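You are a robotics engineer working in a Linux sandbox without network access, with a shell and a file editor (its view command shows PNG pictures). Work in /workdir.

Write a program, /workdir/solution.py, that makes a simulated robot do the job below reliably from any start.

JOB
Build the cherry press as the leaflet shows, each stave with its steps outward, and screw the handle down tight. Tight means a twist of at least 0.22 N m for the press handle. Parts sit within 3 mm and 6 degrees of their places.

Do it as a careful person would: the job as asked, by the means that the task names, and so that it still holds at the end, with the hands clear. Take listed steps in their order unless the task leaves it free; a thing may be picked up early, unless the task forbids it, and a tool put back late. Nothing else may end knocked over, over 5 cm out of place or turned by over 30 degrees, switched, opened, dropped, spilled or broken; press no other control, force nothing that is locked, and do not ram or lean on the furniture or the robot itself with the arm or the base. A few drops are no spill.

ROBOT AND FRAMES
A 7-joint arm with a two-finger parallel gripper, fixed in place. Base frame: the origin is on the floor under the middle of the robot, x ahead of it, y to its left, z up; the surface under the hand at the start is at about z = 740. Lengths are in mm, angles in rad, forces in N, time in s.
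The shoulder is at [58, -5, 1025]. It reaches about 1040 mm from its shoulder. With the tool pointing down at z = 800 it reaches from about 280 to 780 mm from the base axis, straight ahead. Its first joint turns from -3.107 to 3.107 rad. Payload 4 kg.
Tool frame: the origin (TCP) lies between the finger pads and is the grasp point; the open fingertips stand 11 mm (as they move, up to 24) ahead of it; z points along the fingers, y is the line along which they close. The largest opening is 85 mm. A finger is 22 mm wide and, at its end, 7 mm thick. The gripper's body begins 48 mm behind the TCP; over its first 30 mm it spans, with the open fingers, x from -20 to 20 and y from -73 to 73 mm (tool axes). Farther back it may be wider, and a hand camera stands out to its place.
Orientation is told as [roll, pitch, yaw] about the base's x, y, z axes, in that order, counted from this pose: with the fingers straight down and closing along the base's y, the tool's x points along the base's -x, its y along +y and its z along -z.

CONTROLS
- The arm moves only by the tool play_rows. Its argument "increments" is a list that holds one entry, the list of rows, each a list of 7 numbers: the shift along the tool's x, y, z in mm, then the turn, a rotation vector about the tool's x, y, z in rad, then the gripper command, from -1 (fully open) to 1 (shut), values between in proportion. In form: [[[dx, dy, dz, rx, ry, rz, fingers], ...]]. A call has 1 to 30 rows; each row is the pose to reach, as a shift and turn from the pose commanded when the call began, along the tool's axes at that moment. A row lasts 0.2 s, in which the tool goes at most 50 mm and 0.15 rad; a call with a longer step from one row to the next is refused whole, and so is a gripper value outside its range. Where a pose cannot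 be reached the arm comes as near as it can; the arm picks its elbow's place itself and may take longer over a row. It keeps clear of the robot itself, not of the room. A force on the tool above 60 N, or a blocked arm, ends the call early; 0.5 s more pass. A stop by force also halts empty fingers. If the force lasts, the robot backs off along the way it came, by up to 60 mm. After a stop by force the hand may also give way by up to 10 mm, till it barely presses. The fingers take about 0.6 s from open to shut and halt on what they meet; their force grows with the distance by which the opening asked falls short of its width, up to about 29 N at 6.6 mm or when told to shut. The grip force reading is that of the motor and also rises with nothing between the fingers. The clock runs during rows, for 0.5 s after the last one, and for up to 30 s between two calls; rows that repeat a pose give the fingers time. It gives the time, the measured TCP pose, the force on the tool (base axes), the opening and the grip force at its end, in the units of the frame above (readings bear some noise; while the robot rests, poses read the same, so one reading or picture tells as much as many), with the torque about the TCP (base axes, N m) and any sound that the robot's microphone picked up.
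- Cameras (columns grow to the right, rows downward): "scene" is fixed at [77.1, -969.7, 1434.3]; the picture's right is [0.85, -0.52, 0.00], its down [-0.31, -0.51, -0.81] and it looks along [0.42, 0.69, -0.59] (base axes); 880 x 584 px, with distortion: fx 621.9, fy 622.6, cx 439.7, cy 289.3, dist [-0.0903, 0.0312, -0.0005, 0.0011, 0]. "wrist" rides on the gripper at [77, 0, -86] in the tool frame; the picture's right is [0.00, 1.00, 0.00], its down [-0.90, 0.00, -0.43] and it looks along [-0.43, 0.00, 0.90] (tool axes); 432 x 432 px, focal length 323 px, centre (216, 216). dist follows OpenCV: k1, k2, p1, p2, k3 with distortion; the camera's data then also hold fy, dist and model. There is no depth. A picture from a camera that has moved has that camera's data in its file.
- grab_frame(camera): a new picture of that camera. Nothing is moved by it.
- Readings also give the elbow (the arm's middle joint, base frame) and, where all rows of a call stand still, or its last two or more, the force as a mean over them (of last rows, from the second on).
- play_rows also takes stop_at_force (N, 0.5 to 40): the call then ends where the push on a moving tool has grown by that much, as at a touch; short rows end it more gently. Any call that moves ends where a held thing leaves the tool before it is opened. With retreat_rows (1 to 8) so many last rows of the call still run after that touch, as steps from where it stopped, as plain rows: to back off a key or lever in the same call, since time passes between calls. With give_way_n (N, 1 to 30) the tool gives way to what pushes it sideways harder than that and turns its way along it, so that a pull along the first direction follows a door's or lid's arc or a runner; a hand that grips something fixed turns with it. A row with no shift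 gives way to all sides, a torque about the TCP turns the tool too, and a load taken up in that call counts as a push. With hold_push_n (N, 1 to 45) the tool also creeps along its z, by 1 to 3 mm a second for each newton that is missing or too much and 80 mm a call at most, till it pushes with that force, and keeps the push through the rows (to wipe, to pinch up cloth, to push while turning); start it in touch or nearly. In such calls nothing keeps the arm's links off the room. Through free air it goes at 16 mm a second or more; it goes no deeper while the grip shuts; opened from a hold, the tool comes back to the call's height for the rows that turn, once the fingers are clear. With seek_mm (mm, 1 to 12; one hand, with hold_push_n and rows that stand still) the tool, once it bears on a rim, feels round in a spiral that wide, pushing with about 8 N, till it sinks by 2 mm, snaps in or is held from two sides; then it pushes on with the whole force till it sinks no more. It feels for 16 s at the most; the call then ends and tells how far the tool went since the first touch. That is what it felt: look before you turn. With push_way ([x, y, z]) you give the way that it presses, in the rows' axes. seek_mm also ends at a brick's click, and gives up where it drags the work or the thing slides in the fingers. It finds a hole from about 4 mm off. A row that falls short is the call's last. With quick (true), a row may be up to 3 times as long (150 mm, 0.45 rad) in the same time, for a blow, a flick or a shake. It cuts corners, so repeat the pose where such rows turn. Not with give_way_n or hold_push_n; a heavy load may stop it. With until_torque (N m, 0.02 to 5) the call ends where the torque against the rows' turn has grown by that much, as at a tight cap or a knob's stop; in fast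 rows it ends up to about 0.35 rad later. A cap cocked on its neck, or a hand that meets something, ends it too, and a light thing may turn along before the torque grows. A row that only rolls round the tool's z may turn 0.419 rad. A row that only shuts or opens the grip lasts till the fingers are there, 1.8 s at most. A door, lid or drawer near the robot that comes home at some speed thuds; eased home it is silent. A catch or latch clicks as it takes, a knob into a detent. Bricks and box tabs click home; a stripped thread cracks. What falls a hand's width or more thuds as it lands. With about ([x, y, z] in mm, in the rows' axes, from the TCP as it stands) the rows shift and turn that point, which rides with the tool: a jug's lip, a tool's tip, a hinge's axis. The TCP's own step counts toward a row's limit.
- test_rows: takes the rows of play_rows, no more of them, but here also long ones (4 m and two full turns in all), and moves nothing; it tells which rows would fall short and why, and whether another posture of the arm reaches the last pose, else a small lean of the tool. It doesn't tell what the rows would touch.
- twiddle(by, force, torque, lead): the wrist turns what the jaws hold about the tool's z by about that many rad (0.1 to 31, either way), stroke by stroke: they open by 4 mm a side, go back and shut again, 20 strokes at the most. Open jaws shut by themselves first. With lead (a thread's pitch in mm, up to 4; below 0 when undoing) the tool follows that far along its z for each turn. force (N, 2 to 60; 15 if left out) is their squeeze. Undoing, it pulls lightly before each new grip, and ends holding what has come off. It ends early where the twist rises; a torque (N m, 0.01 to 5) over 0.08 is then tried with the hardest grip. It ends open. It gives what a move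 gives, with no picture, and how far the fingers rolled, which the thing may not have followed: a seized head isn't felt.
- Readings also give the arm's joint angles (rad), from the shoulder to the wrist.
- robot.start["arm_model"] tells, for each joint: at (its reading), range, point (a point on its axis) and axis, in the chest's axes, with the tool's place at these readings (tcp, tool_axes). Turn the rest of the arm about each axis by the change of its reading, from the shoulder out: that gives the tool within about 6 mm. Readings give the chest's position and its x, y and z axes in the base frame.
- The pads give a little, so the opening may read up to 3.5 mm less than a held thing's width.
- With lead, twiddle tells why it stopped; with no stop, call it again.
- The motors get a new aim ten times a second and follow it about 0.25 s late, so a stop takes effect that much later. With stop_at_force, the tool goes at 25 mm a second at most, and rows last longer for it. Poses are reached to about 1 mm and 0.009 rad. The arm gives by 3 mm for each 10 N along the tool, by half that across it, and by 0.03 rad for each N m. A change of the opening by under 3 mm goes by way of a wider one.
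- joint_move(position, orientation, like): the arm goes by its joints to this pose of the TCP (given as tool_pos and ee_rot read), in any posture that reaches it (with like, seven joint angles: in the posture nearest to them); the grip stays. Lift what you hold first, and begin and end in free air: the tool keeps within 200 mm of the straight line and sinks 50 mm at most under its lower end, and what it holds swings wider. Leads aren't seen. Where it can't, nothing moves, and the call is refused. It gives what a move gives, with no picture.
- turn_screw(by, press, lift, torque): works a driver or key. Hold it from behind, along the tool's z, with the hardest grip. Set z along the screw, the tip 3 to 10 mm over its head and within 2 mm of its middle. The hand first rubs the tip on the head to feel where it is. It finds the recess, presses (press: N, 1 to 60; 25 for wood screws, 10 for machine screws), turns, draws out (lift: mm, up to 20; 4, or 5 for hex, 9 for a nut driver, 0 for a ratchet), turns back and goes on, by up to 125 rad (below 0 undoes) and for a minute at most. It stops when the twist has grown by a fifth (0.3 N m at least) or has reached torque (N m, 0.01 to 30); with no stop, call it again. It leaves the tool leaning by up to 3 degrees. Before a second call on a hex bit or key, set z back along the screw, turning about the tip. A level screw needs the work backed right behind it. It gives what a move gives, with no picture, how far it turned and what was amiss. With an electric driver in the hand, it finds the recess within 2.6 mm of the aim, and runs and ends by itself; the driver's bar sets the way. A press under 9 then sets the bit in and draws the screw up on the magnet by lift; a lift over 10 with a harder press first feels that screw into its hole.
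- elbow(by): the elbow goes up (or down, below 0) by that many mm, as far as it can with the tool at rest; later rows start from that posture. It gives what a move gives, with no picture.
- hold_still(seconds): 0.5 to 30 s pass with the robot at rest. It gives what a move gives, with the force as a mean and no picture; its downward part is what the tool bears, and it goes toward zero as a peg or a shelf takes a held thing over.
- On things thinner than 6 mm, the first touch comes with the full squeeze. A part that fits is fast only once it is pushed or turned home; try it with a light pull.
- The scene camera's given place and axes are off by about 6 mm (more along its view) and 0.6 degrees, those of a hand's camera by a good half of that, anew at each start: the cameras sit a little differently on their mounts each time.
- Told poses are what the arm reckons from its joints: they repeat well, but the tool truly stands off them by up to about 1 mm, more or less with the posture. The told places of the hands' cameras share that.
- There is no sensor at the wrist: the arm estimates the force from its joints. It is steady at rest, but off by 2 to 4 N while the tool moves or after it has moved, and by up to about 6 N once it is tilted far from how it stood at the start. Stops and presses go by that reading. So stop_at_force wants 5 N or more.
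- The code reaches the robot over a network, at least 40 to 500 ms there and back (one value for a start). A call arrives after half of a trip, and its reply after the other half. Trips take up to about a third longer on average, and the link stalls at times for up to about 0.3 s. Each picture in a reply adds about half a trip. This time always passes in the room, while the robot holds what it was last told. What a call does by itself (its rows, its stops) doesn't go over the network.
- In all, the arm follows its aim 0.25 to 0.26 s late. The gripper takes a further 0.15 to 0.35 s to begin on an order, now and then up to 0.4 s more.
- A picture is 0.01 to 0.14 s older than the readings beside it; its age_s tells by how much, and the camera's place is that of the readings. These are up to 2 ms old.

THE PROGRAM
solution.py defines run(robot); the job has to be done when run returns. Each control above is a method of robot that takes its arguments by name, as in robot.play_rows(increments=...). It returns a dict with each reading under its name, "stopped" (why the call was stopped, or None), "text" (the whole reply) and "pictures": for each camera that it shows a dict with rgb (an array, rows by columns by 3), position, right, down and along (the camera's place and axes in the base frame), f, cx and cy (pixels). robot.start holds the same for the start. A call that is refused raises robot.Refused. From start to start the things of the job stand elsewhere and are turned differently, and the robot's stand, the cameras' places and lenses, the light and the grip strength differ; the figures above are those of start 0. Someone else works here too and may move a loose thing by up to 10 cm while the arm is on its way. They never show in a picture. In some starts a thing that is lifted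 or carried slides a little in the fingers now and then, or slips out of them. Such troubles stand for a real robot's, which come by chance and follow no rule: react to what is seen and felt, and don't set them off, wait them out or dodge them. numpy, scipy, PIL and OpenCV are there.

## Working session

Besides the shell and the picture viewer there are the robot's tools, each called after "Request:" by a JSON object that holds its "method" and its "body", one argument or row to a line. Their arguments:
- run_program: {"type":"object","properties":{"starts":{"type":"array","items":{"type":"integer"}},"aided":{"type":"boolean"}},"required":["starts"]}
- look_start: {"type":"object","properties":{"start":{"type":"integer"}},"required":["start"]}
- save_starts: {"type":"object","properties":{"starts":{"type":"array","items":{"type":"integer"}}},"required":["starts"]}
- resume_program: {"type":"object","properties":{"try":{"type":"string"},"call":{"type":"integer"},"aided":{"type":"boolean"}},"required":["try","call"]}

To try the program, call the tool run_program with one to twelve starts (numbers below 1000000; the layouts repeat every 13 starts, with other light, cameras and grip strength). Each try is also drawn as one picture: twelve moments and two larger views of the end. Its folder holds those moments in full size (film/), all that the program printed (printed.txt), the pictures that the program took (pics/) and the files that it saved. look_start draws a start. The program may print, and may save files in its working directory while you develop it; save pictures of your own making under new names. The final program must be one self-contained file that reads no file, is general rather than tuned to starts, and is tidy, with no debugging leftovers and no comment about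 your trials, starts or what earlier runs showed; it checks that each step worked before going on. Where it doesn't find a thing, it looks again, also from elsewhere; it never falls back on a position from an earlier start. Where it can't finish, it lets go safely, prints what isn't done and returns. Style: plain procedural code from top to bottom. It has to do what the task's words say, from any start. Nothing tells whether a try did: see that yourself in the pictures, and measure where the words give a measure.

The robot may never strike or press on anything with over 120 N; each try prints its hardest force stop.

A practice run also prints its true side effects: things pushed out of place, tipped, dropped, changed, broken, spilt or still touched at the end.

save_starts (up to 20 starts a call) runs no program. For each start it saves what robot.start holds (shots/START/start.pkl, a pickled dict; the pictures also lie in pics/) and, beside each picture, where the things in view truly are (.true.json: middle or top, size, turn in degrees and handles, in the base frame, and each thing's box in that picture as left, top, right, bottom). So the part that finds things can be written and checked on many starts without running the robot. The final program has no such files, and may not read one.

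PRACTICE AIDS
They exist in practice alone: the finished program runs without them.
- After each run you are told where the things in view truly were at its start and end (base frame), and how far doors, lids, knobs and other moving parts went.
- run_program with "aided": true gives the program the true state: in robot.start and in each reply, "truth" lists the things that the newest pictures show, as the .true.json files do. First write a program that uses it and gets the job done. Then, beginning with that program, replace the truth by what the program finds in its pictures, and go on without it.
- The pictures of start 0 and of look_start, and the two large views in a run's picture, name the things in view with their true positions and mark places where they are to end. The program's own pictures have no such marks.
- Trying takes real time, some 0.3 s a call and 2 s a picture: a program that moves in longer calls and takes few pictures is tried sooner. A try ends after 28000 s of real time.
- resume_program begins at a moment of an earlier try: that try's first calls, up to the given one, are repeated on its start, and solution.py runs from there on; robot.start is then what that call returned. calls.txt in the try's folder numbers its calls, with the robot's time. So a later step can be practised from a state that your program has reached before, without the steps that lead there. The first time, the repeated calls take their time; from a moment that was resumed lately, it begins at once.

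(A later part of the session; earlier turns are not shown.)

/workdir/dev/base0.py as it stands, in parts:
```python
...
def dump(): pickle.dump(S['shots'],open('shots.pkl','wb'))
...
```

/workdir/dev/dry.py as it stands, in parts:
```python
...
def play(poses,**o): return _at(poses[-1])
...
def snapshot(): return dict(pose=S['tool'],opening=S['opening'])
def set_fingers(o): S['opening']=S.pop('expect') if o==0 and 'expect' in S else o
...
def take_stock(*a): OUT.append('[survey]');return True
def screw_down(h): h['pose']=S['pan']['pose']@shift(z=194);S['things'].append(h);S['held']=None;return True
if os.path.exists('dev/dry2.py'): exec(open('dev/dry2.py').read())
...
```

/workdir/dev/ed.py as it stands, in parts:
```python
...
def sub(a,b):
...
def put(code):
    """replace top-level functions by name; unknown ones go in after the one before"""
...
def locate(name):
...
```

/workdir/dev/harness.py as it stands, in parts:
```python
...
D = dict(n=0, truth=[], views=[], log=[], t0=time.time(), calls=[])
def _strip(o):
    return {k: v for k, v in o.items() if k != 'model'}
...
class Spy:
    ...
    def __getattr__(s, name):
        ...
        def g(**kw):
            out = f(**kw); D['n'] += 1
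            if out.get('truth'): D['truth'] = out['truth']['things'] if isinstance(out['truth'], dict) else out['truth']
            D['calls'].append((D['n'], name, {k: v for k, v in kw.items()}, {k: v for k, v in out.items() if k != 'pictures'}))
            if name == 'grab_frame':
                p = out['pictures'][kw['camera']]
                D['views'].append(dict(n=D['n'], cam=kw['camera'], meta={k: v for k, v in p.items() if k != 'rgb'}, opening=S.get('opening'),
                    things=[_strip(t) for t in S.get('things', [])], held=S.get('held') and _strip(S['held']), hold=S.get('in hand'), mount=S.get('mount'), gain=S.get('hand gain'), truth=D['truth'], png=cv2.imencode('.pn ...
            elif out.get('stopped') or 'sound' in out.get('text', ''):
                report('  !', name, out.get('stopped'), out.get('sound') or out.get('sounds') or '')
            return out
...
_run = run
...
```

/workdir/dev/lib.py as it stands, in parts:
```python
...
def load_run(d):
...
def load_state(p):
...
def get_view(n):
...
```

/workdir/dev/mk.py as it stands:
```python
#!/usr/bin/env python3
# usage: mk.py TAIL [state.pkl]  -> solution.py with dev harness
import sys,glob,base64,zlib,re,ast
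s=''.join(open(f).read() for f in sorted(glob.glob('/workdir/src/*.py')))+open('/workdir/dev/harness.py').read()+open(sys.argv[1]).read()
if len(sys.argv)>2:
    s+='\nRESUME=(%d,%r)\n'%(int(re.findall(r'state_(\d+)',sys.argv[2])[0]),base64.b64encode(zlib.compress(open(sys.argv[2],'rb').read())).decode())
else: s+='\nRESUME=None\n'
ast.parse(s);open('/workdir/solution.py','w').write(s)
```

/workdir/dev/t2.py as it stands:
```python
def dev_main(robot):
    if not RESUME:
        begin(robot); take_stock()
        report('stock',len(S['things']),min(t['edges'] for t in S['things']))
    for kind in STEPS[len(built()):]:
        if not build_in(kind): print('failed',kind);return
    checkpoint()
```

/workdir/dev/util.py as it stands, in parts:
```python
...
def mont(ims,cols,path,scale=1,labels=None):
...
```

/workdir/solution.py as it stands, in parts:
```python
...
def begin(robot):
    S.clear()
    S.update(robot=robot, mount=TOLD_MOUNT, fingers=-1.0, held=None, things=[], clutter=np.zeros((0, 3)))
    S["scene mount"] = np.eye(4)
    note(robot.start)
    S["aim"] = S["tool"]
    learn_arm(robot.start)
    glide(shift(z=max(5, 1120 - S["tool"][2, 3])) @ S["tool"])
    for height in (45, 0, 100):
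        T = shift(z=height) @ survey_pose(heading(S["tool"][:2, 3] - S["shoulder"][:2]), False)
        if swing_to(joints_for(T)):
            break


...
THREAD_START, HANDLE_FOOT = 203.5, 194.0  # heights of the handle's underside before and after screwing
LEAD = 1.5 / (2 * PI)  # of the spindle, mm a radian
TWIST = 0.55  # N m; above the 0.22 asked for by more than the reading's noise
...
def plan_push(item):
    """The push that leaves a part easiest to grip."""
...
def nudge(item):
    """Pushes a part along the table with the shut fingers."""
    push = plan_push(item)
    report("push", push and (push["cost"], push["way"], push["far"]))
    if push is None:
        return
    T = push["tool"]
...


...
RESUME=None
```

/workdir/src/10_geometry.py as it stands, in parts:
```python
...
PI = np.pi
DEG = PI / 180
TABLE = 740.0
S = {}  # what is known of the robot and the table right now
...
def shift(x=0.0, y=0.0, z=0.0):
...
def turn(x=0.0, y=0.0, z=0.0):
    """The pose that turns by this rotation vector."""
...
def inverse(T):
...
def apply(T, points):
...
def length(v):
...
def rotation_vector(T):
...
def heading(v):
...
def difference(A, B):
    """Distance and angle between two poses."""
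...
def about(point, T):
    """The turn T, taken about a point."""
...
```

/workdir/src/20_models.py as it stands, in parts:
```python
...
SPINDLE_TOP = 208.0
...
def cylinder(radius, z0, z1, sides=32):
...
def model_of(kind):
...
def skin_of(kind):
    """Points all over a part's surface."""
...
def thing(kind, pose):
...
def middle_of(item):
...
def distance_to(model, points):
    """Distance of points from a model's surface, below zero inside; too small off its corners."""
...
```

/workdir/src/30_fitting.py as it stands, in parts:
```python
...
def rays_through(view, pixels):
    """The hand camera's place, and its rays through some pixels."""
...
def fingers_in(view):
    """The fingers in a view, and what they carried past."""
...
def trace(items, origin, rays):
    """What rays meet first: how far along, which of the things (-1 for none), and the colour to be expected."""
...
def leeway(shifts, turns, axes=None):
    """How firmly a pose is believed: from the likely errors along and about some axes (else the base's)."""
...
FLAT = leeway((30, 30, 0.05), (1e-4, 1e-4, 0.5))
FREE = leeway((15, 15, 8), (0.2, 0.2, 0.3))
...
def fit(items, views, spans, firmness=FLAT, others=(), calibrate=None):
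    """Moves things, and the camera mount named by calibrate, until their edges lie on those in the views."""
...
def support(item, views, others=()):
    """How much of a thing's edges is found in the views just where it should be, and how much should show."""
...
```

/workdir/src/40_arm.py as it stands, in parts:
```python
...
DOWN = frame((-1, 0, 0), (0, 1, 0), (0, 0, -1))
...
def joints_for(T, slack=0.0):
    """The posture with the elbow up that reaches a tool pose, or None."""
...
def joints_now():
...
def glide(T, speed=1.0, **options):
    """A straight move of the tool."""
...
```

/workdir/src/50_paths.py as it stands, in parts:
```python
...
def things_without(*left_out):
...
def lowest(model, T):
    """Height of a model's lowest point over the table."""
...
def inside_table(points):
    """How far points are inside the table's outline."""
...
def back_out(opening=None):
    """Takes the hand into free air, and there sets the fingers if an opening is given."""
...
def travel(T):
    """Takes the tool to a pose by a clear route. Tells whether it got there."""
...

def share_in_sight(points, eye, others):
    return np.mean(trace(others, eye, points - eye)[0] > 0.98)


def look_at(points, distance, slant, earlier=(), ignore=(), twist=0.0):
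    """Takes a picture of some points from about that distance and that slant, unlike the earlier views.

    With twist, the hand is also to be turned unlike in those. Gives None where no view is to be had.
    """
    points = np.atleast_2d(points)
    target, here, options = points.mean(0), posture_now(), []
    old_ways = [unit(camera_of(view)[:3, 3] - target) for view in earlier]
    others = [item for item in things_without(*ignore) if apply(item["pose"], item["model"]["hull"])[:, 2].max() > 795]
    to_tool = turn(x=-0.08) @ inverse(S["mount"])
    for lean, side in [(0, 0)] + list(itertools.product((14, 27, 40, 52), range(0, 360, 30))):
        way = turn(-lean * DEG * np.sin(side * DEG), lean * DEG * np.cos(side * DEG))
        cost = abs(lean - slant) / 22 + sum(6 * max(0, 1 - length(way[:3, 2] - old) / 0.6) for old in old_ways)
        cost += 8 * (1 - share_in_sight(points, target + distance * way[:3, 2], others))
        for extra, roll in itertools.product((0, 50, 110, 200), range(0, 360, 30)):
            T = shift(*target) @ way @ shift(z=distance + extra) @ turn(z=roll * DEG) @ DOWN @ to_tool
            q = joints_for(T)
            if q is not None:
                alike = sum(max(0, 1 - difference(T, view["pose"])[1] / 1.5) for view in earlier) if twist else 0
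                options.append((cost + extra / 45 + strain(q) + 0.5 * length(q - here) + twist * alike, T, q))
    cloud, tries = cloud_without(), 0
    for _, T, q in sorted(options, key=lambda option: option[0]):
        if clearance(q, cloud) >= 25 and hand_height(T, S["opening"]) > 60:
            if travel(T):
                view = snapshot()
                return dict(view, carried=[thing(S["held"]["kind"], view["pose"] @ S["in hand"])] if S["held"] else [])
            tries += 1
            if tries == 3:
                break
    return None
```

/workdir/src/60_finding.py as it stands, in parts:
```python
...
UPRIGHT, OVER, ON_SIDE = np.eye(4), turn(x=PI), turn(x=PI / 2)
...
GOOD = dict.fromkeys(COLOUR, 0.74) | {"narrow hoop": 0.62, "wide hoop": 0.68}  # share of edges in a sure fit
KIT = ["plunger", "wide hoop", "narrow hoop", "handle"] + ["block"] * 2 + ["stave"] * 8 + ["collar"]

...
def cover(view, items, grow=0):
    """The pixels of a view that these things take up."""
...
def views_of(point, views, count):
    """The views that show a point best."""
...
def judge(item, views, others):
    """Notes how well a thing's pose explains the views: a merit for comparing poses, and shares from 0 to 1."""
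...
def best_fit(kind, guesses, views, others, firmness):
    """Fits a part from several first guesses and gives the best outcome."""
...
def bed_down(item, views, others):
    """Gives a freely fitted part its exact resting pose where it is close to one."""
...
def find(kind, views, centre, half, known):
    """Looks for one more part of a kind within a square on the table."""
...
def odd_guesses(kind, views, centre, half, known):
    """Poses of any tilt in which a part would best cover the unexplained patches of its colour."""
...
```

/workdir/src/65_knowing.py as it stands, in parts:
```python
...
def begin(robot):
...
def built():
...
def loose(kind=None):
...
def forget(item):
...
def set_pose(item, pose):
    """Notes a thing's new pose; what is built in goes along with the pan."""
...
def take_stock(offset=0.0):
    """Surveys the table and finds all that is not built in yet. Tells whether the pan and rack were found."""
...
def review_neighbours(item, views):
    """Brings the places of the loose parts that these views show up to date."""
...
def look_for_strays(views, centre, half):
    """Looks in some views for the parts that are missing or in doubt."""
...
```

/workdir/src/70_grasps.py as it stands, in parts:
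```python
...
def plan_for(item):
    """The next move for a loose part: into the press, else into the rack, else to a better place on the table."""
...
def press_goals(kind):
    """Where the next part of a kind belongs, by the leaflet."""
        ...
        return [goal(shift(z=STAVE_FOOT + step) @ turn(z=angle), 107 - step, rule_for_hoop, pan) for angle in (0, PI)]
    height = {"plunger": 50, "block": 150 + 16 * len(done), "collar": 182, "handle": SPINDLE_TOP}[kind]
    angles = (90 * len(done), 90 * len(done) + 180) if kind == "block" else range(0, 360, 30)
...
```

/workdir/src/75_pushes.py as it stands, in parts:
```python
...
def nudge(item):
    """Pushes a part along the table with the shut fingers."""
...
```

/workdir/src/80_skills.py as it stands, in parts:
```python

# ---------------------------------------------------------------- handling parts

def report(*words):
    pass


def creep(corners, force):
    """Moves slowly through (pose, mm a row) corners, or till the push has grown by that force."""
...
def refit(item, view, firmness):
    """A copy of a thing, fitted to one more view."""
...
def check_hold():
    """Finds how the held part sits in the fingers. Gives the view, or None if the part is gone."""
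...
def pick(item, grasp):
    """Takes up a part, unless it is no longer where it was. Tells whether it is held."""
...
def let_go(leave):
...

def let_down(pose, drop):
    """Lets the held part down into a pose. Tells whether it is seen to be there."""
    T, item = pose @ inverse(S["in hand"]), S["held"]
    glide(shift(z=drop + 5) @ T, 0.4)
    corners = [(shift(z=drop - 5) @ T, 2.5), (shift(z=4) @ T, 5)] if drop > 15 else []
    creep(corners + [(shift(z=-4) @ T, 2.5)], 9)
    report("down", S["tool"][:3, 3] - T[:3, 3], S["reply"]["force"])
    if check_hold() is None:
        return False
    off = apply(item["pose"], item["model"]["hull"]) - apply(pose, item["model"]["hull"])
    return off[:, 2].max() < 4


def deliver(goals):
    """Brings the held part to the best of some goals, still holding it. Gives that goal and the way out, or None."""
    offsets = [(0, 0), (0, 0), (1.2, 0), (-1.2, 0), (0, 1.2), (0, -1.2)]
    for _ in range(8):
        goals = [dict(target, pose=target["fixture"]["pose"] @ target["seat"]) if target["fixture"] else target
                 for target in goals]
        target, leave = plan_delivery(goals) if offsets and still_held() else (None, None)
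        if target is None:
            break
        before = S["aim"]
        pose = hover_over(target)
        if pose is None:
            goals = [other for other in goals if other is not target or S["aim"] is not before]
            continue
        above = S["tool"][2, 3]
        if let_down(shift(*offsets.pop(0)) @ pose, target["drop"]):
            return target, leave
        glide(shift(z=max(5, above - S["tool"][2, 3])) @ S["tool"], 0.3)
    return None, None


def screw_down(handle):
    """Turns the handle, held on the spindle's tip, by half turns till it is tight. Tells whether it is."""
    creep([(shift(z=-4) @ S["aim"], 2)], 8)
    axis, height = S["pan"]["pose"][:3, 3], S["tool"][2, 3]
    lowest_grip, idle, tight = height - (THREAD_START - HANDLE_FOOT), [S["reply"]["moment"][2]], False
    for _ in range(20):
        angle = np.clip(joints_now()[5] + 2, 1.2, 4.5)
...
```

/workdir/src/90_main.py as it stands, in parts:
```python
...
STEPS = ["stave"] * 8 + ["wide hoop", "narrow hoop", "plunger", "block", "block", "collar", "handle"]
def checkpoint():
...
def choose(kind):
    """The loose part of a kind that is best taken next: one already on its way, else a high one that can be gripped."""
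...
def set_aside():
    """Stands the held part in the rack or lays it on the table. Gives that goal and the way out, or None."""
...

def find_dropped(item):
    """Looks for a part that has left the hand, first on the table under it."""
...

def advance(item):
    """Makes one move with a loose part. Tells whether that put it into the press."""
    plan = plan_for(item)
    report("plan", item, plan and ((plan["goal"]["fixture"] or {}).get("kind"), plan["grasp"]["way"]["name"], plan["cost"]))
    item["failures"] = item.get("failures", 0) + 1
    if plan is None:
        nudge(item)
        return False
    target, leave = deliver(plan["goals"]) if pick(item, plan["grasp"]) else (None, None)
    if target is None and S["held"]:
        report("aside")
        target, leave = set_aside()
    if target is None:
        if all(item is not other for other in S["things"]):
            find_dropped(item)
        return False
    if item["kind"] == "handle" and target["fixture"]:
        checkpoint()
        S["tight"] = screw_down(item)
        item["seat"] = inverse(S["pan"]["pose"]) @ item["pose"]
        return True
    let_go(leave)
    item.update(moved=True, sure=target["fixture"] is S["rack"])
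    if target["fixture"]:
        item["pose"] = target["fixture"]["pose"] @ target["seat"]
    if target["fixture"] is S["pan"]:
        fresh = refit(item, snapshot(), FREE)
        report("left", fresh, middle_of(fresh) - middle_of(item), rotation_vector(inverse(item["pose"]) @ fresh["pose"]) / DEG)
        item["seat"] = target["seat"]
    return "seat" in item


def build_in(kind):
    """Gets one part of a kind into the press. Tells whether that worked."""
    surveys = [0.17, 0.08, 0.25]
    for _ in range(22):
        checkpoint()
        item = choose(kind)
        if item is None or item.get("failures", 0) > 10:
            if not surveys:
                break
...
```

```bash
cd /workdir && cat > /tmp/e2.py <<'EOF'
exec(open('/workdir/dev/ed.py').read())
put('''
def share_in_sight(points, eye, others):
    return np.mean(trace(others, eye, points - eye)[0] > 0.98)


def find_anyhow(kind, views, centre, half, known):
    """Looks for a part that may also lean on something, or have fallen into the pan or into its place."""
    found = [find(kind, views, centre, half, known)]
    if found[0] is None or found[0]["edges"] < GOOD[kind]:
        guesses = odd_guesses(kind, views, centre, half, known)
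        if kind in REVERSIBLE:
            guesses = [T if T[2, 2] > 0 else T @ about(model_of(kind)["middle"], OVER) for T in guesses]
        if length((centre - S["pan"]["pose"][:3, 3])[:2]) < half:
            guesses += [target["pose"] for target in press_goals(kind)[:6]]
        if guesses:
            found.append(bed_down(best_fit(kind, guesses, views, known, FREE), views, known))
    found = [item for item in found if item and item["edges"] > 0.42 and item["colour"] > 0.3]
    return max(found, key=lambda item: item["merit"], default=None)


def landmarks(item):
    """A few points spread over a thing."""
    skin = skin_of(item["kind"])
    points = apply(item["pose"], skin[::len(skin) // 25])
    return points - points.mean(0) + middle_of(item)


def look_around(points, distance, slants, ignore=(), twist=0.0):
    """Pictures of some points from different sides, one for each slant."""
    views = []
    for slant in slants:
        view = look_at(points, distance, slant, views, ignore, twist)
        views += [view] if view else []
    return views


def is_at(item, pose):
    """Tells whether a part, as it was seen, fills a place that it cannot sink below."""
    model = item["model"]
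    offset = middle_of(item) - apply(pose, model["middle"])
    corners = apply(inverse(pose) @ shift(*-offset) @ item["pose"], model["hull"])
    return length(offset[:2]) < 3 and -5 < offset[2] < 2.5 and distance_to(model, corners).max() < 0.075 * model["radius"]


def claim_seat(item, seen):
    """Counts a part as built in if it has been seen in one of the places that are due. Tells whether it is."""
    for target in press_goals(item["kind"]):
        if seen["edges"] > 0.42 and is_at(seen, target["pose"]):
            item.update(seat=target["seat"], pose=target["pose"])
    return "seat" in item


def calibrate(views):
    """Finds the hand camera's true mount, and the way the pan is turned, from views with the hand turned every way."""
    pan = S["pan"]
    close = look_around(apply(pan["pose"], cylinder(70, 60, 80, 8)), 270, (27, 27, 14, 40, 27), [pan], twist=6)
    sure = [item for item in S["things"] if item["edges"] > 0.7 and abs(lowest(item["model"], item["pose"])) < 0.2]
    sure = [pan] + [item for item in sure if item["kind"] in ("rack", "wide hoop", "block", "plunger")]
    fit(sure, close + views, (5, 3), FLAT, S["things"], "mount")
    turns = [pan["pose"] @ turn(z=angle * DEG) for angle in range(0, 360, 15)]
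    pan.update(best_fit("pan", turns, close[2:] + views_of(middle_of(pan), views, 1), things_without(pan), FLAT))
    fit(sure, close + views, (3, 2, 2), FLAT, S["things"], "mount")


def inspect(item):
    """Looks closely at a loose part and those around it. Tells whether the part is still about."""
    kind, place, views = item["kind"], middle_of(item), []
    back_out(max(48, S["opening"]))
    for slant in (20, 35, 35):
        view = look_at(landmarks(item), 140 + 1.3 * item["model"]["radius"], slant, views, [item])
        views += [view] if view else []
        if len(views) < 2:
            continue
        others = things_without(item)
        fresh = bed_down(best_fit(kind, [item["pose"]], views, others, FREE), views, others)
        if claim_seat(item, fresh):
            return True
        if fresh["edges"] < GOOD[kind]:
            again = find_anyhow(kind, views, place, 130, others)
            report("again", fresh, again)
            fresh = again if again and again["edges"] > fresh["edges"] and again["merit"] > fresh["merit"] else fresh
        if fresh["edges"] < 0.42 or fresh["colour"] < 0.3:
            forget(item)
            return False
        moved = length(middle_of(fresh) - middle_of(item))
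        item.update(fresh)
        if claim_seat(item, fresh) or fresh["edges"] >= GOOD[kind] and moved < 25:
            break
    if len(views) >= 2:
        review_neighbours(item, views)
        look_for_strays(views, middle_of(item), 110)
    return True


def relocate(fixture):
    """Finds the pan or the rack again after it has been moved."""
    kind, views = fixture["kind"], look_around(landmarks(fixture), 380, (14, 27, 27), [fixture])
    others = things_without(fixture, *built() * (kind == "pan"))
    if len(views) >= 2:
        found = [best_fit(kind, [fixture["pose"]], views, things_without(fixture), FLAT),
                 find(kind, views, middle_of(fixture), 150, others)]
        set_pose(fixture, max(filter(None, found), key=lambda item: item["edges"])["pose"])
        report("relocate", kind, [item and item["edges"] for item in found], middle_of(fixture))


def recover(kind, place):
    """Looks for a lost part around a place, then in and around the pan."""
    back_out(70)
    for centre in (place, S["pan"]["pose"][:3, 3]):
        points = cylinder(50, 20, 100, 6) + (centre[0], centre[1], TABLE)
        views = look_around(points, 290, (0, 35, 35), S["things"])
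        item = find_anyhow(kind, views, centre, 180, S["things"]) if len(views) >= 2 else None
        report("recover", kind, centre, item)
        if item and item["edges"] > 0.5:
            S["things"].append(dict(item, moved=True))
            return


def check_press():
    """Looks at the press from all round. Parts that are plainly out of place count as loose again."""
    views = look_around(apply(S["pan"]["pose"], cylinder(60, 80, 190, 6)), 260, (27, 40, 40), S["things"])
    pan = thing("pan", S["pan"]["pose"])
    fit([pan], views, (5, 3, 2), leeway((3, 3, 0.05), (1e-4, 1e-4, 0.03)), things_without(S["pan"]))
    set_pose(S["pan"], pan["pose"])
    for item in built():
        others, seen = things_without(item), thing(item["kind"], item["pose"])
        if support(item, views, others)[1] > 60:
            fit([seen], views, (4, 2.5, 2), leeway((1, 1, 1), (0.02, 0.02, 0.02)), others)
            report("check", judge(seen, views, others), support(item, views, others)[1], middle_of(seen) - middle_of(item), is_at(seen, item["pose"]))
            if judge(seen, views, others)["edges"] < 0.3 or not is_at(seen, item["pose"]):
                report("redo", item)
                del item["seat"]
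''')
sub('KIT = ["plunger"','REVERSIBLE = ("wide hoop", "narrow hoop", "block", "collar")\nKIT = ["plunger"')
sub('"handle": SPINDLE_TOP}[kind]','"handle": THREAD_START}[kind]')
put('''
def let_down(pose, drop):
    """Lets the held part down into a pose. Tells whether it is seen to be there."""
    item = S["held"]
    glide(shift(z=drop + 5) @ pose @ inverse(S["in hand"]), 0.4)
    for height in STOPS.get(item["kind"], [-4]) if drop else [-4]:
        T = pose @ inverse(S["in hand"])
        corners = [(shift(z=drop - 5) @ T, 2.5), (shift(z=height + 8) @ T, 5)] if drop - height > 19 else []
        creep(corners + [(shift(z=height) @ T, 2.5)], 9)
        report("down", height, S["tool"][:3, 3] - T[:3, 3], S["reply"]["force"], S["reply"]["moment"])
        if check_hold() is None:
            return False
        above = apply(item["pose"], item["model"]["hull"]) - apply(pose, item["model"]["hull"])
        if above[:, 2].max() > max(height, 0) + (2.5 if item["kind"] == "handle" else 4):
            report("high", above[:, 2].max())
            return False
        drop = height
    return True


def twist():
    return S["reply"]["moment"][2] - np.median(S["idle twists"])


def turn_handle(handle):
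    """One stroke with the gripped handle. Tells whether the twist has risen to tight."""
    axis, angle = S["pan"]["pose"][:3, 3], np.clip(joints_now()[5] + 2, 1.2, 4.5)
    step = 0.13 if handle["pose"][2, 3] > TABLE + HANDLE_FOOT + 3 else 0.07
    angles = np.linspace(0, angle, int(angle / step) + 2)[1:]
    free = play([shift(z=-a * LEAD) @ about(axis, turn(z=-a)) @ S["aim"] for a in angles], until_torque=0.5)
    report("turn", free, S["tool"][:3, 3] - axis, S["reply"]["force"], twist(), S["opening"])
    for _ in range(0 if free and twist() < 0.4 else 16):
        play([about(axis, turn(z=-0.035)) @ S["aim"]] * 3)
        report("twist", twist(), S["opening"])
        if twist() > TWIST:
            return True
    return False


def handle_grip(handle):
    """The tool pose that holds the handle on the spindle by its hub, with the wrist turned back."""
    T = shift(*S["pan"]["pose"][:2, 3], handle["pose"][2, 3] + 33) @ turn(z=heading(handle["pose"][:, 0])) @ DOWN
    q = joints_for(T, 0.02)
    return T if q is not None and q[5] > -0.16 else T @ turn(z=PI)


def sight_handle(handle):
    """Brings the open hand over the handle on the spindle, and finds its turn and height. Tells whether it is there."""
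    T = shift(z=34) @ handle_grip(handle)
    if difference(T, S["aim"])[0] < 10:
        angle = (-rotation_vector(inverse(S["aim"]) @ T)[2] + 1) % (2 * PI) - 1
        play([S["aim"] @ turn(z=-a) for a in np.linspace(0, angle, int(abs(angle) / 0.36) + 2)])
    elif not (back_out(52) and travel(T)):
        return False
    S["idle twists"].append(S["reply"]["moment"][2])
    view, firmness = snapshot(), leeway((0.5, 0.5, 3), (1e-3, 1e-3, 0.2))
    seen = refit(handle, view, firmness)
    if seen["edges"] < GOOD["handle"]:
        guesses = [handle["pose"] @ turn(z=angle * DEG) for angle in range(0, 180, 9)]
        seen = best_fit("handle", guesses, [view], things_without(handle), firmness)
    report("handle", seen, seen["pose"][:3, 3] - S["pan"]["pose"][:3, 3], difference(seen["pose"], handle["pose"])[1] / DEG)
    handle.update(seen, seat=inverse(S["pan"]["pose"]) @ seen["pose"])
    return seen["edges"] > 0.45


def screw_down(handle):
    """Turns the handle on the spindle by half turns till it is seen to be down and felt to be tight."""
    S["idle twists"], felt = [S["reply"]["moment"][2]], False
    for _ in range(22):
        if S["held"]:
            felt = turn_handle(handle)
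            let_go(dict(opening=52, way=(0, 0, 34)))
        if not sight_handle(handle):
            handle.pop("seat", None)
            return False
        if felt and handle["pose"][2, 3] < TABLE + HANDLE_FOOT + 2.5:
            return True
        T = handle_grip(handle)
        if creep([(shift(z=26) @ T, 5), (T, 5)], 10):
            set_fingers(0)
            forget(handle)
            S.update({"held": handle, "in hand": inverse(T) @ handle["pose"]})
        else:
            glide(shift(z=34) @ T, 0.5)
    if S["held"]:
        let_go(dict(opening=52, way=(0, 0, 34)))
    return False
''')
sub('''# ---------------------------------------------------------------- handling parts
''','''# ---------------------------------------------------------------- handling parts

# Heights over its place at which a part is checked on its way down; a hoop would tilt in the fingers unfelt.
STOPS = {"wide hoop": [37, 0.5], "narrow hoop": [20, 0.5], "handle": [-1.5]}

''')
drop('find_dropped')
put('''
def advance(item):
    """Makes one move with a loose part: into the press if that can be done."""
    plan, on_spindle = plan_for(item), length((middle_of(item) - S["pan"]["pose"][:3, 3])[:2]) < 4
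    report("plan", item, plan and ((plan["goal"]["fixture"] or {}).get("kind"), plan["grasp"]["way"]["name"], plan["cost"]))
    item["failures"] = item.get("failures", 0) + 1
    if item["kind"] == "handle" and on_spindle:
        S["tight"] = screw_down(item)
        return
    if plan is None:
        nudge(item)
        return
    target, leave = deliver(plan["goals"]) if pick(item, plan["grasp"]) else (None, None)
    if target is None and S["held"]:
        report("aside")
        target, leave = set_aside()
    if target is None:
        if all(item is not other for other in S["things"]):
            recover(item["kind"], apply(S["tool"] @ S["in hand"], item["model"]["middle"]))
    elif item["kind"] == "handle" and target["fixture"]:
        checkpoint()
        S["tight"] = screw_down(item)
    else:
        let_go(leave)
        item.update(moved=True, sure=target["fixture"] is S["rack"])
        if target["fixture"]:
            item["pose"] = target["fixture"]["pose"] @ target["seat"]
        if target["fixture"] is S["pan"]:
            seen = refit(item, snapshot(), leeway((2, 2, 2), (0.05, 0.05, 0.05)))
            report("left", seen, middle_of(seen) - middle_of(item), rotation_vector(inverse(item["pose"]) @ seen["pose"]) / DEG, is_at(seen, item["pose"]))
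            claim_seat(item, seen)


def build_in(kind):
    """Gets one part of a kind into the press. Tells whether that worked."""
    surveys, count = [0.17, 0.08, 0.25], len(built())
    for _ in range(22):
        checkpoint()
        item = choose(kind)
        if item is None or item.get("failures", 0) > 10:
            if not surveys:
                break
            take_stock(surveys.pop(0))
            if not loose(kind):
                recover(kind, middle_of(S["rack"]))
        elif not (item.pop("sure", False) or inspect(item)):
            recover(kind, middle_of(item))
        elif "seat" not in item:
            advance(item)
        if len(built()) > count:
            return True
    return False


def steps_left():
    steps = list(STEPS)
    for item in built():
        steps.remove(item["kind"])
    return steps


def build_press():
    """Follows the leaflet, and checks the whole before later parts cover the staves, and at the end."""
    for _ in range(2 * len(STEPS)):
        if not steps_left() or not build_in(steps_left()[0]):
            break
        if steps_left()[:1] in (["wide hoop"], []):
            check_press()


def run(robot):
    begin(robot)
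    if any(take_stock(offset) for offset in (0, 0.17, 0.08)):
        build_press()
    back_out(max(48, S["opening"]))
    if steps_left():
        print("Not done: these parts are not in place:", ", ".join(steps_left()))
    elif not S["tight"]:
        print("Not done: the handle is on the spindle, but not tight.")
    else:
        print("The press is built and its handle is tight.")
''')
EOF
python3 /tmp/e2.py; grep -n "def " src/80_skills.py src/90_main.py; grep -n "first = \"rack\"" -A14 src/65_knowing.py
```

```text
src/80_skills.py:8:def report(*words):
src/80_skills.py:12:def creep(corners, force):
src/80_skills.py:21:def refit(item, view, firmness):
src/80_skills.py:29:def squared_up(hold):
src/80_skills.py:37:def still_held():
src/80_skills.py:44:def check_hold():
src/80_skills.py:65:def pick(item, grasp):
src/80_skills.py:90:def plan_delivery(goals):
src/80_skills.py:103:def let_go(leave):
src/80_skills.py:113:def sight_goal(target, view):
src/80_skills.py:127:def hover_over(target):
src/80_skills.py:146:def let_down(pose, drop):
src/80_skills.py:165:def twist():
src/80_skills.py:169:def turn_handle(handle):
src/80_skills.py:184:def handle_grip(handle):
src/80_skills.py:191:def sight_handle(handle):
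src/80_skills.py:210:def deliver(goals):
src/80_skills.py:231:def screw_down(handle):
src/90_main.py:7:def checkpoint():
src/90_main.py:11:def choose(kind):
src/90_main.py:13:    def rank(item):
src/90_main.py:21:def set_aside():
src/90_main.py:41:def advance(item):
src/90_main.py:73:def build_in(kind):
src/90_main.py:94:def steps_left():
src/90_main.py:101:def build_press():
src/90_main.py:110:def run(robot):
85:    first = "rack" not in S
86-    if first:
87-        map_table([scene] + views)
88-        S["things"] = []
89-        for kind in ("pan", "rack"):
90-            item = find(kind, views, S["table middle"], S["table half"], S["things"])
91-            if item is None:
92-                return False
93-            S[kind] = item
94-            S["things"].append(item)
95-            fit(S["things"], views, (8, 6, 4, 3, 2), calibrate="mount")
96-            judge(item, views, S["things"])
97-    S["things"] = things_without(*loose())
98-    missing = list(KIT)
99-    for item in built():
```

```bash
cd /workdir && cat > /tmp/e3.py <<'EOF'
exec(open('/workdir/dev/ed.py').read())
sub('''    for target in press_goals(item["kind"]):
        if seen["edges"] > 0.42''','''    for target in press_goals(item["kind"]):
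        if item["kind"] != "handle" and seen["edges"] > 0.42''')
sub('held=None, things=[], clutter','held=None, tight=False, things=[], clutter')
sub('''    """Follows the leaflet, and checks the whole before later parts cover the staves, and at the end."""''','''    """Follows the leaflet. The staves are checked again before the hoops close them in, and the whole at the end."""''')
sub('''        if steps_left()[:1] in (["wide hoop"], []):
            check_press()
''','''        if steps_left()[:1] == ["wide hoop"]:
            check_press()
    check_press()
''')
sub('''    push = plan_push(item)
''','''    push = plan_push(item) if lowest(item["model"], item["pose"]) < 10 else None
''')
# keep deliver next to let_down
f,a,b,L=locate('deliver');t=L[a:b];drop('deliver');f,a,b,L=locate('let_down');L[b:b]=['','']+t;open(f,'w').write('\n'.join(L))
sub('def twist():','# ---------------------------------------------------------------- screwing the handle down\n\ndef twist():')
s=open('/workdir/dev/harness.py').read()
s=s.replace("            out = f(**kw); D['n'] += 1\n","            if time.time() - D['t0'] > CAP: raise TimeoutError('dev cap')\n            out = f(**kw); D['n'] += 1\n").replace("def _strip(o):","CAP = 3000\ndef _strip(o):")
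open('/workdir/dev/harness.py','w').write(s)
open('/workdir/dev/t2.py','w').write('''def dev_main(robot):
    if not RESUME: return _run(robot)
    if S['held']: S['tight'] = screw_down(S['held'])
    build_press(); back_out(max(48, S["opening"])); print(steps_left(), S['tight'])
''')
EOF
python3 /tmp/e3.py; python3 dev/mk.py dev/t2.py; python3 -m pyflakes solution.py 2>&1 | head; ls dev/dry2.py; cat dev/det.py | head -30; export OMP_NUM_THREADS=1; (python3 dev/dry.py lay/L3.pkl & python3 dev/dry.py lay/L1.pkl; wait)
```

```text
python3.13: No module named pyflakes
exec(open('/workdir/dev/lib.py').read())
def survey_views(d):
    load_run(d);V=[]
    for n in sorted(VIEWS):
        if VIEWS[n]['things']: break
        V.append(get_view(n))
    return V
for d in [x for a in sys.argv[1:] for x in sorted(glob.glob('runs/'+a))]:
    n=int(d.split('start')[1].strip('/'))%13
    truth=json.load(open(f'shots/{n}/pics/000_scene.true.json'))['things']
    learn_arm(pickle.load(open(f'shots/{n}/start.pkl','rb')));S['scene mount']=np.eye(4)
    V=survey_views(d);t=time.time();S.pop('rack',None)
    survey=lambda offset=0:V;set_fingers=lambda o:0;calibrate=lambda v:0
    if os.environ.get('DBG'):
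        _bf=best_fit
        def best_fit(*a):
            r=_bf(*a);print('    try',versus(r,truth),middle_of(r).round());return r
    take_stock()
    print(d,len(S['things']),'t%.0f'%(time.time()-t),'outline',S['outline'][:,2].round())
    for it in S['things']:
        c=[t for t in truth if NAMES.get(t['name'])==it['kind']]
        if it['kind'] not in('pan','rack') and (not c or min(length(t['centre']-middle_of(it)) for t in c)>2.5 or it['edges']<0.66): print('  ',versus(it,truth))
im=draw(V[0],S['things'],crop=False,sc=1.2)
for p in project(V[0],S['clutter'])[0]: cv2.circle(im,(int(p[0]*1.2),int(p[1]*1.2)),0,(255,255,0))
mont([im],1,'v/a.png')
L1.pkl 0 FAIL handle 69s st>T8 ok ok ok ok ok ok st>none[909. 347.] [push 5] st>R ok st>none[718. 190.] [push 3] st>T11 st>R ok wi>P na>P pl>P bl>P bl>P co>P ha>P ha>T ha>T ha>T ha>T ha>T ha>T ha>T ha>T ha>T ha>T [survey] [survey] [survey]
L3.pkl 0 FAIL handle 73s st>T st>P ok st>T ok ok ok ok st>none[585. 484.] [push 1] st>T ok st>T ok wi>P na>P pl>P bl>P bl>P co>P ha>T ha>P ha>T ha>T ha>T ha>T ha>T ha>T ha>T ha>T ha>T [survey] [survey] [survey]ls: cannot access 'dev/dry2.py': No such file or directory
```

```bash
cd /workdir && sed -i "s/^def screw_down(h): /def screw_down(h): h['seat']=shift(z=194);/" dev/dry.py && sed -i 's/set_fingers=lambda o:0/back_out=lambda o=0:0/' dev/det.py && cat > dev/lint.py <<'EOF'
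# undefined / unused names in a file
import ast,sys,builtins,symtable,re
s=open(sys.argv[1]).read();top=symtable.symtable(s,'x','exec')
defined={x.get_name() for x in top.get_symbols() if x.is_assigned() or x.is_imported() or x.is_namespace()};used=set()
def walk(t):
    for x in t.get_symbols():
        if x.is_referenced() and (x.is_global() or t is top):
            used.add(x.get_name())
            if x.get_name() not in defined and not hasattr(builtins,x.get_name()): print('undefined',x.get_name(),'in',t.get_name())
    for c in t.get_children(): walk(c)
walk(top);print('unused',defined-used)
for f in ast.parse(s).body:
    if isinstance(f,ast.FunctionDef):
        st={n.id for n in ast.walk(f) if isinstance(n,ast.Name) and isinstance(n.ctx,ast.Store)}|{a.arg for a in f.args.args};ld={n.id for n in ast.walk(f) if isinstance(n,ast.Name) and isinstance(n.ctx,ast.Load)}
        if st-ld-{'_'}: print('unused local',f.name,st-ld-{'_'})
        if st&defined-{'k','_'}: print('shadows',f.name,st&defined)
print('long lines',sum(len(l)>125 for l in s.split('\n')))
EOF
cat src/*.py > /tmp/all.py; python3 dev/lint.py /tmp/all.py; export OMP_NUM_THREADS=1; (python3 dev/det.py "014_start[0-5]" & python3 dev/det.py "014_start[6-9]" "014_start1?"; wait)
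```

```text
unused {'run'}
shadows fit {'calibrate'}
shadows find_route {'goal'}
shadows look_at {'twist'}
shadows colour_map {'around'}
shadows look_around {'twist'}
shadows grips_of {'around'}
unused local rule_for_rack {'way'}
unused local rule_for_table {'way', 'hold'}
unused local rule_for_spindle {'way', 'hold'}
unused local rule_for_handle {'hold'}
long lines 6
runs/014_start6 17 t27 outline [ -580. -1068.   354.  -693.]
runs/014_start7 17 t25 outline [  304.  -820.  -431. -1011.]
runs/014_start8 17 t24 outline [  354.  -785.  -474. -1061.]
runs/014_start9 17 t25 outline [ -672. -1075.   354.  -580.]
runs/014_start10 17 t25 outline [-284. -967.  247. -982.]
runs/014_start11 17 t26 outline [ -474. -1004.   297.  -771.]
runs/014_start0 17 t24 outline [ -770. -1080.   350.  -470.]
   stave  e0.85 c0.74 (455,108) d[-0.8 0.7 6.2] yaw 179.9 tilt 88.6/95 up1.0
runs/014_start1 16 t37 outline [ -580. -1170.   460.  -680.]
runs/014_start2 17 t28 outline [ -580. -1068.   354.  -686.]
   narrow e0.61 c0.66 (657,263) d[1.1 1.4 11.1] yaw -0.2 tilt 2.5/0 up-0.0
runs/014_start3 17 t38 outline [  301.  -833.  -435. -1020.]
runs/014_start4 17 t29 outline [ 250. -690. -580. -970.]
runs/014_start5 17 t26 outline [ -643. -1018.   304.  -629.]
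```

```bash
cd /workdir && export OMP_NUM_THREADS=1; DBG=1 python3 dev/det.py "014_start1" | grep -i "plung\|runs" | head; python3 - <<'EOF'
import json
for t in json.load(open('/workdir/shots/1/pics/000_scene.true.json'))['things']:
    if 'plunger' in t['name'] or 'pan' in t['name']: print(t)
EOF
```

```text
    try plunge e0.86 c0.27 (701,-338) d[-0.0 -0.7 -0.0] yaw -0.0 tilt 0.0/0 up-0.0 [ 701. -339.  790.]
    try plunge e0.16 c0.48 (701,-338) d[10.5 816.5 -0.0] yaw 0.0 tilt 0.0/0 up0.0 [712. 478. 790.]
    try plunge e0.17 c0.49 (701,-338) d[9.9 816.4 0.5] yaw -0.0 tilt 1.1/0 up0.0 [711. 478. 791.]
    try plunge e0.08 c0.36 (701,-338) d[207.1 691.1 0.0] yaw 0.0 tilt 0.0/0 up0.0 [908. 353. 790.]
    try plunge e0.10 c0.36 (701,-338) d[204.6 688.2 2.4] yaw -0.0 tilt 3.5/0 up0.1 [906. 350. 792.]
    try plunge e0.15 c0.47 (701,-338) d[14.1 529.1 -16.6] yaw -0.0 tilt 107.8/0 up0.0 [715. 191. 773.]
    try plunge e0.18 c0.43 (701,-338) d[12.2 532.2 -0.2] yaw 0.0 tilt 108.8/0 up-0.0 [713. 194. 790.]
    try plunge e0.19 c0.57 (701,-338) d[-16.4 529.4 -16.6] yaw -0.0 tilt 107.8/0 up-0.0 [685. 191. 773.]
    try plunge e0.24 c0.54 (701,-338) d[-14.0 534.3 0.4] yaw -0.0 tilt 103.0/0 up0.1 [687. 196. 790.]
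    try plunge e0.14 c0.44 (701,-338) d[195.5 685.1 -16.6] yaw 0.0 tilt 107.8/0 up-0.0 [896. 347. 773.]
{'name': 'cherry press pan', 'centre': [689.0, 55.0, 844.0], 'size': [188.0, 216.0, 208.0], 'yaw': -89.0, 'tilt': 0, 'foot_top_z': [740.0, 948.0], 'box': [429, 206, 520, 302]}
{'name': 'pressing plunger', 'centre': [701.0, -338.0, 790.0], 'size': [92.0, 90.0, 100.0], 'yaw': 111.0, 'tilt': 0, 'foot_top_z': [740.0, 840.0], 'box': [524, 376, 570, 428]}
```

View /workdir/v/a.png

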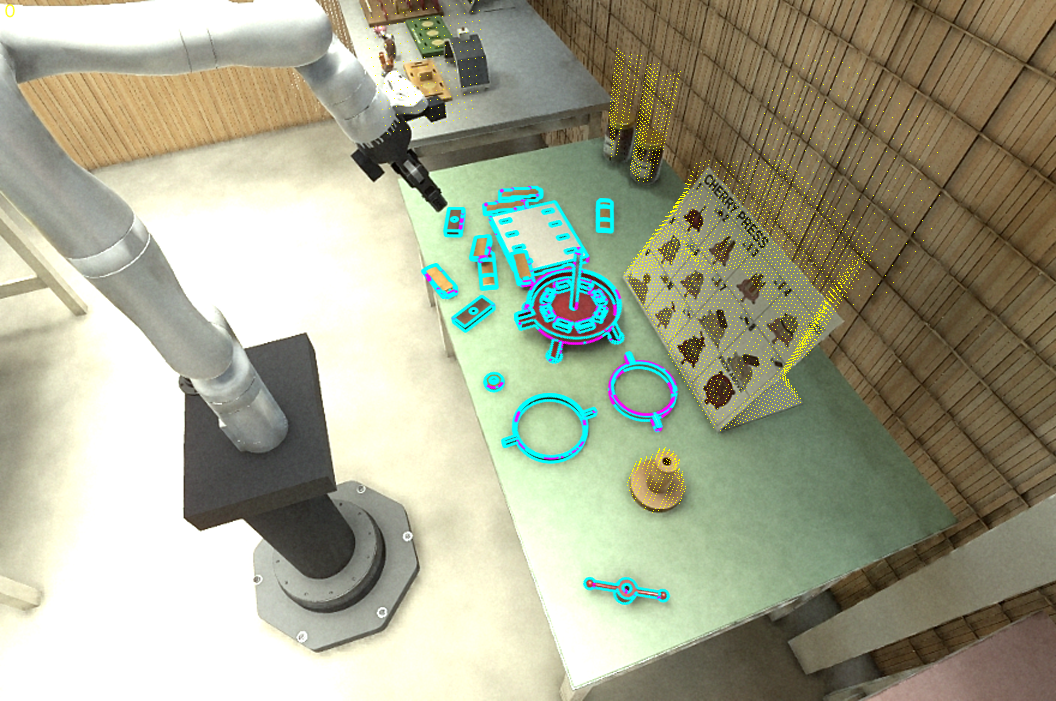

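```bash
cd /workdir && cat > /tmp/c.py <<'EOF'
exec(open('/workdir/dev/lib.py').read())
np.set_printoptions(precision=2,suppress=True,linewidth=160)
# colour statistics of parts over runs, from stored things
import collections
R=collections.defaultdict(list)
for d in sorted(glob.glob('runs/015_*'))+sorted(glob.glob('runs/014_*')):
    sts=sorted(glob.glob(d+'/state_*'))
    if not sts: continue
    load_run(d);load_state(sts[0]);things=S['things'];mount=S['mount']
    if d.endswith('014_start1'): things.append(thing('plunger',shift(701,-338,740)))
    V=[]
    for n in sorted(VIEWS)[1:]:
        if VIEWS[n]['things']: break
        V.append(get_view(n))
    S['mount']=mount
    row=collections.defaultdict(list)
    for it in things:
        vs=views_of(middle_of(it),V,3);judge(it,vs,things);row[it['kind']].append(it['colour'])
        if it['kind']=='plunger' and it['colour']<.6:
            for v in vs:
                m=cv2.erode(cover(v,[it]).astype(np.uint8),np.ones((3,3)))>0;p=v['rgb'][m]+3
                print('    ',np.median(p,0),'warm',np.percentile(p[:,0]/p[:,1],[10,50,90]),'yel',np.percentile(p[:,1]/p[:,2],[10,50,90]))
    print(d[5:],' '.join('%s %.2f'%(k[:4],min(v)) for k,v in row.items()))
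EOF
python3 /tmp/c.py
```

```text
015_start0 pan 0.84 rack 0.93 plun 0.88 wide 0.68 narr 0.80 hand 0.64 bloc 0.74 stav 0.74 coll 0.83
     [171.36 149.54 115.33] warm [1.1  1.13 1.2 ] yel [1.25 1.29 1.49]
     [127.63 108.    84.69] warm [0.99 1.16 1.21] yel [1.15 1.32 1.5 ]
015_start1 pan 0.55 rack 0.94 plun 0.30 wide 0.65 narr 0.89 hand 0.27 bloc 0.44 stav 0.51 coll 0.50
015_start12 pan 0.63 rack 0.92 plun 0.79 wide 0.70 narr 0.73 hand 0.49 bloc 0.61 stav 0.69 coll 0.71
015_start2 pan 0.72 rack 0.93 plun 0.70 wide 0.63 narr 0.79 hand 0.53 bloc 0.51 stav 0.55 coll 0.53
015_start3 pan 0.81 rack 0.90 plun 0.87 wide 0.64 narr 0.81 hand 0.64 bloc 0.77 stav 0.79 coll 0.80
015_start4 pan 0.72 rack 0.92 plun 0.75 wide 0.64 narr 0.74 hand 0.66 bloc 0.72 stav 0.72 coll 0.88
015_start5 pan 0.68 rack 0.83 plun 0.65 wide 0.63 narr 0.85 hand 0.53 bloc 0.46 stav 0.51 coll 0.62
015_start7 pan 0.75 rack 0.89 plun 0.76 wide 0.65 narr 0.77 hand 0.42 bloc 0.57 stav 0.66 coll 0.76
015_start8 pan 0.66 rack 0.93 plun 0.83 wide 0.65 narr 0.67 hand 0.70 bloc 0.70 stav 0.62 coll 0.89
015_start9 pan 0.87 rack 0.89 plun 0.81 wide 0.67 narr 0.73 hand 0.57 bloc 0.69 stav 0.73 coll 0.82
014_start0 pan 0.84 rack 0.93 plun 0.88 wide 0.67 narr 0.79 hand 0.64 bloc 0.74 stav 0.73 coll 0.81
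     [170.3  147.23 114.19] warm [1.1  1.13 1.2 ] yel [1.25 1.28 1.5 ]
     [126.61 108.    85.83] warm [0.98 1.15 1.2 ] yel [1.14 1.32 1.49]
014_start1 pan 0.56 rack 0.95 wide 0.64 narr 0.89 hand 0.27 bloc 0.43 stav 0.51 coll 0.50 plun 0.27
014_start10 pan 0.75 rack 0.91 plun 0.89 wide 0.65 narr 0.68 hand 0.71 bloc 0.79 stav 0.84 coll 0.90
014_start11 pan 0.85 rack 0.91 plun 0.79 wide 0.75 narr 0.78 hand 0.72 bloc 0.75 stav 0.75 coll 0.85
014_start2 pan 0.72 rack 0.93 plun 0.70 wide 0.63 narr 0.66 hand 0.54 bloc 0.50 stav 0.54 coll 0.53
014_start3 pan 0.82 rack 0.90 plun 0.83 wide 0.66 narr 0.81 hand 0.64 bloc 0.76 stav 0.79 coll 0.81
014_start4 pan 0.71 rack 0.91 plun 0.79 wide 0.63 narr 0.75 hand 0.65 bloc 0.70 stav 0.70 coll 0.90
014_start5 pan 0.69 rack 0.88 plun 0.65 wide 0.61 narr 0.83 hand 0.52 bloc 0.51 stav 0.55 coll 0.63
014_start6 pan 0.85 rack 0.92 plun 0.76 wide 0.71 narr 0.75 hand 0.69 bloc 0.77 stav 0.83 coll 0.83
014_start7 pan 0.76 rack 0.91 plun 0.80 wide 0.65 narr 0.77 hand 0.43 bloc 0.58 stav 0.68 coll 0.74
014_start8 pan 0.66 rack 0.91 plun 0.84 wide 0.65 narr 0.65 hand 0.69 bloc 0.70 stav 0.60 coll 0.88
014_start9 pan 0.87 rack 0.91 plun 0.81 wide 0.67 narr 0.74 hand 0.58 bloc 0.68 stav 0.72 coll 0.80
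```

```bash
cd /workdir && cat > dev/colours.py <<'EOF'
exec(open('/workdir/dev/lib.py').read())
# pixel samples per kind from survey views -> /tmp/pix.pkl
import collections
P=pickle.load(open('/tmp/pix.pkl','rb')) if os.path.exists('/tmp/pix.pkl') else {}
rng=np.random.default_rng(0)
for d in [x for a in sys.argv[1:] for x in sorted(glob.glob('runs/'+a))]:
    sts=sorted(glob.glob(d+'/state_*'))
    load_run(d);load_state(sts[0]);things=S['things'];mount=S['mount'];n0=int(sts[0][-8:-4])
    V=[get_view(n) for n in sorted(VIEWS)[1:] if n<=n0];S['mount']=mount
    row=collections.defaultdict(list)
    for v in V:
        px=np.argwhere(np.ones((216,216)))[:,::-1]*2
        o,r=rays_through(v,px);its=things+fingers_in(v)
        own=trace(its,o,r)[1].reshape(216,216);rgb=cv2.GaussianBlur(v['rgb'],(0,0),.8)[::2,::2]+3
        for k,it in enumerate(things): row[it['kind']].append(rgb[ndimage.binary_erosion(own==k)])
        g=o+r*((TABLE-o[2])/r[:,2:]);m=ndimage.binary_erosion(own==-1)&ndimage.binary_dilation((own>=0)&(own<len(things)),iterations=8)&(inside_table(g)>15).reshape(216,216)
        row['table'].append(rgb[m])
    P[d.split('start')[1]]={k:rng.choice(np.vstack(v),1500) for k,v in row.items() if len(np.vstack(v))}
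pickle.dump(P,open('/tmp/pix.pkl','wb'))
ims=[];ks=['stave','plunger','block','pan','handle','collar','rack','table']
for k in ks:
    p=np.vstack([x[k] for x in P.values() if k in x]);r,g,b=p.T
    H=np.histogram2d(-(g-b)/(r+g+b),(r-g)/(r+g+b),bins=(120,160),range=((-.45,.15),(-.2,.6)))[0]
    im=cv2.resize(np.dstack([np.clip(np.log1p(H)*45,0,255).astype(np.uint8)]*3),None,fx=2,fy=2,interpolation=0)
    for x in range(0,320,40): im[:,x,2]=255 if x==80 else 120
    for y in range(20,240,40): im[y,:,2]=255 if y==180 else 120
    ims.append(im)
mont(ims,4,'v/a.png',labels=ks)
EOF
rm -f /tmp/pix.pkl; python3 dev/colours.py "015_*" 014_start6 014_start10 014_start11
```

```text
(no output)
```

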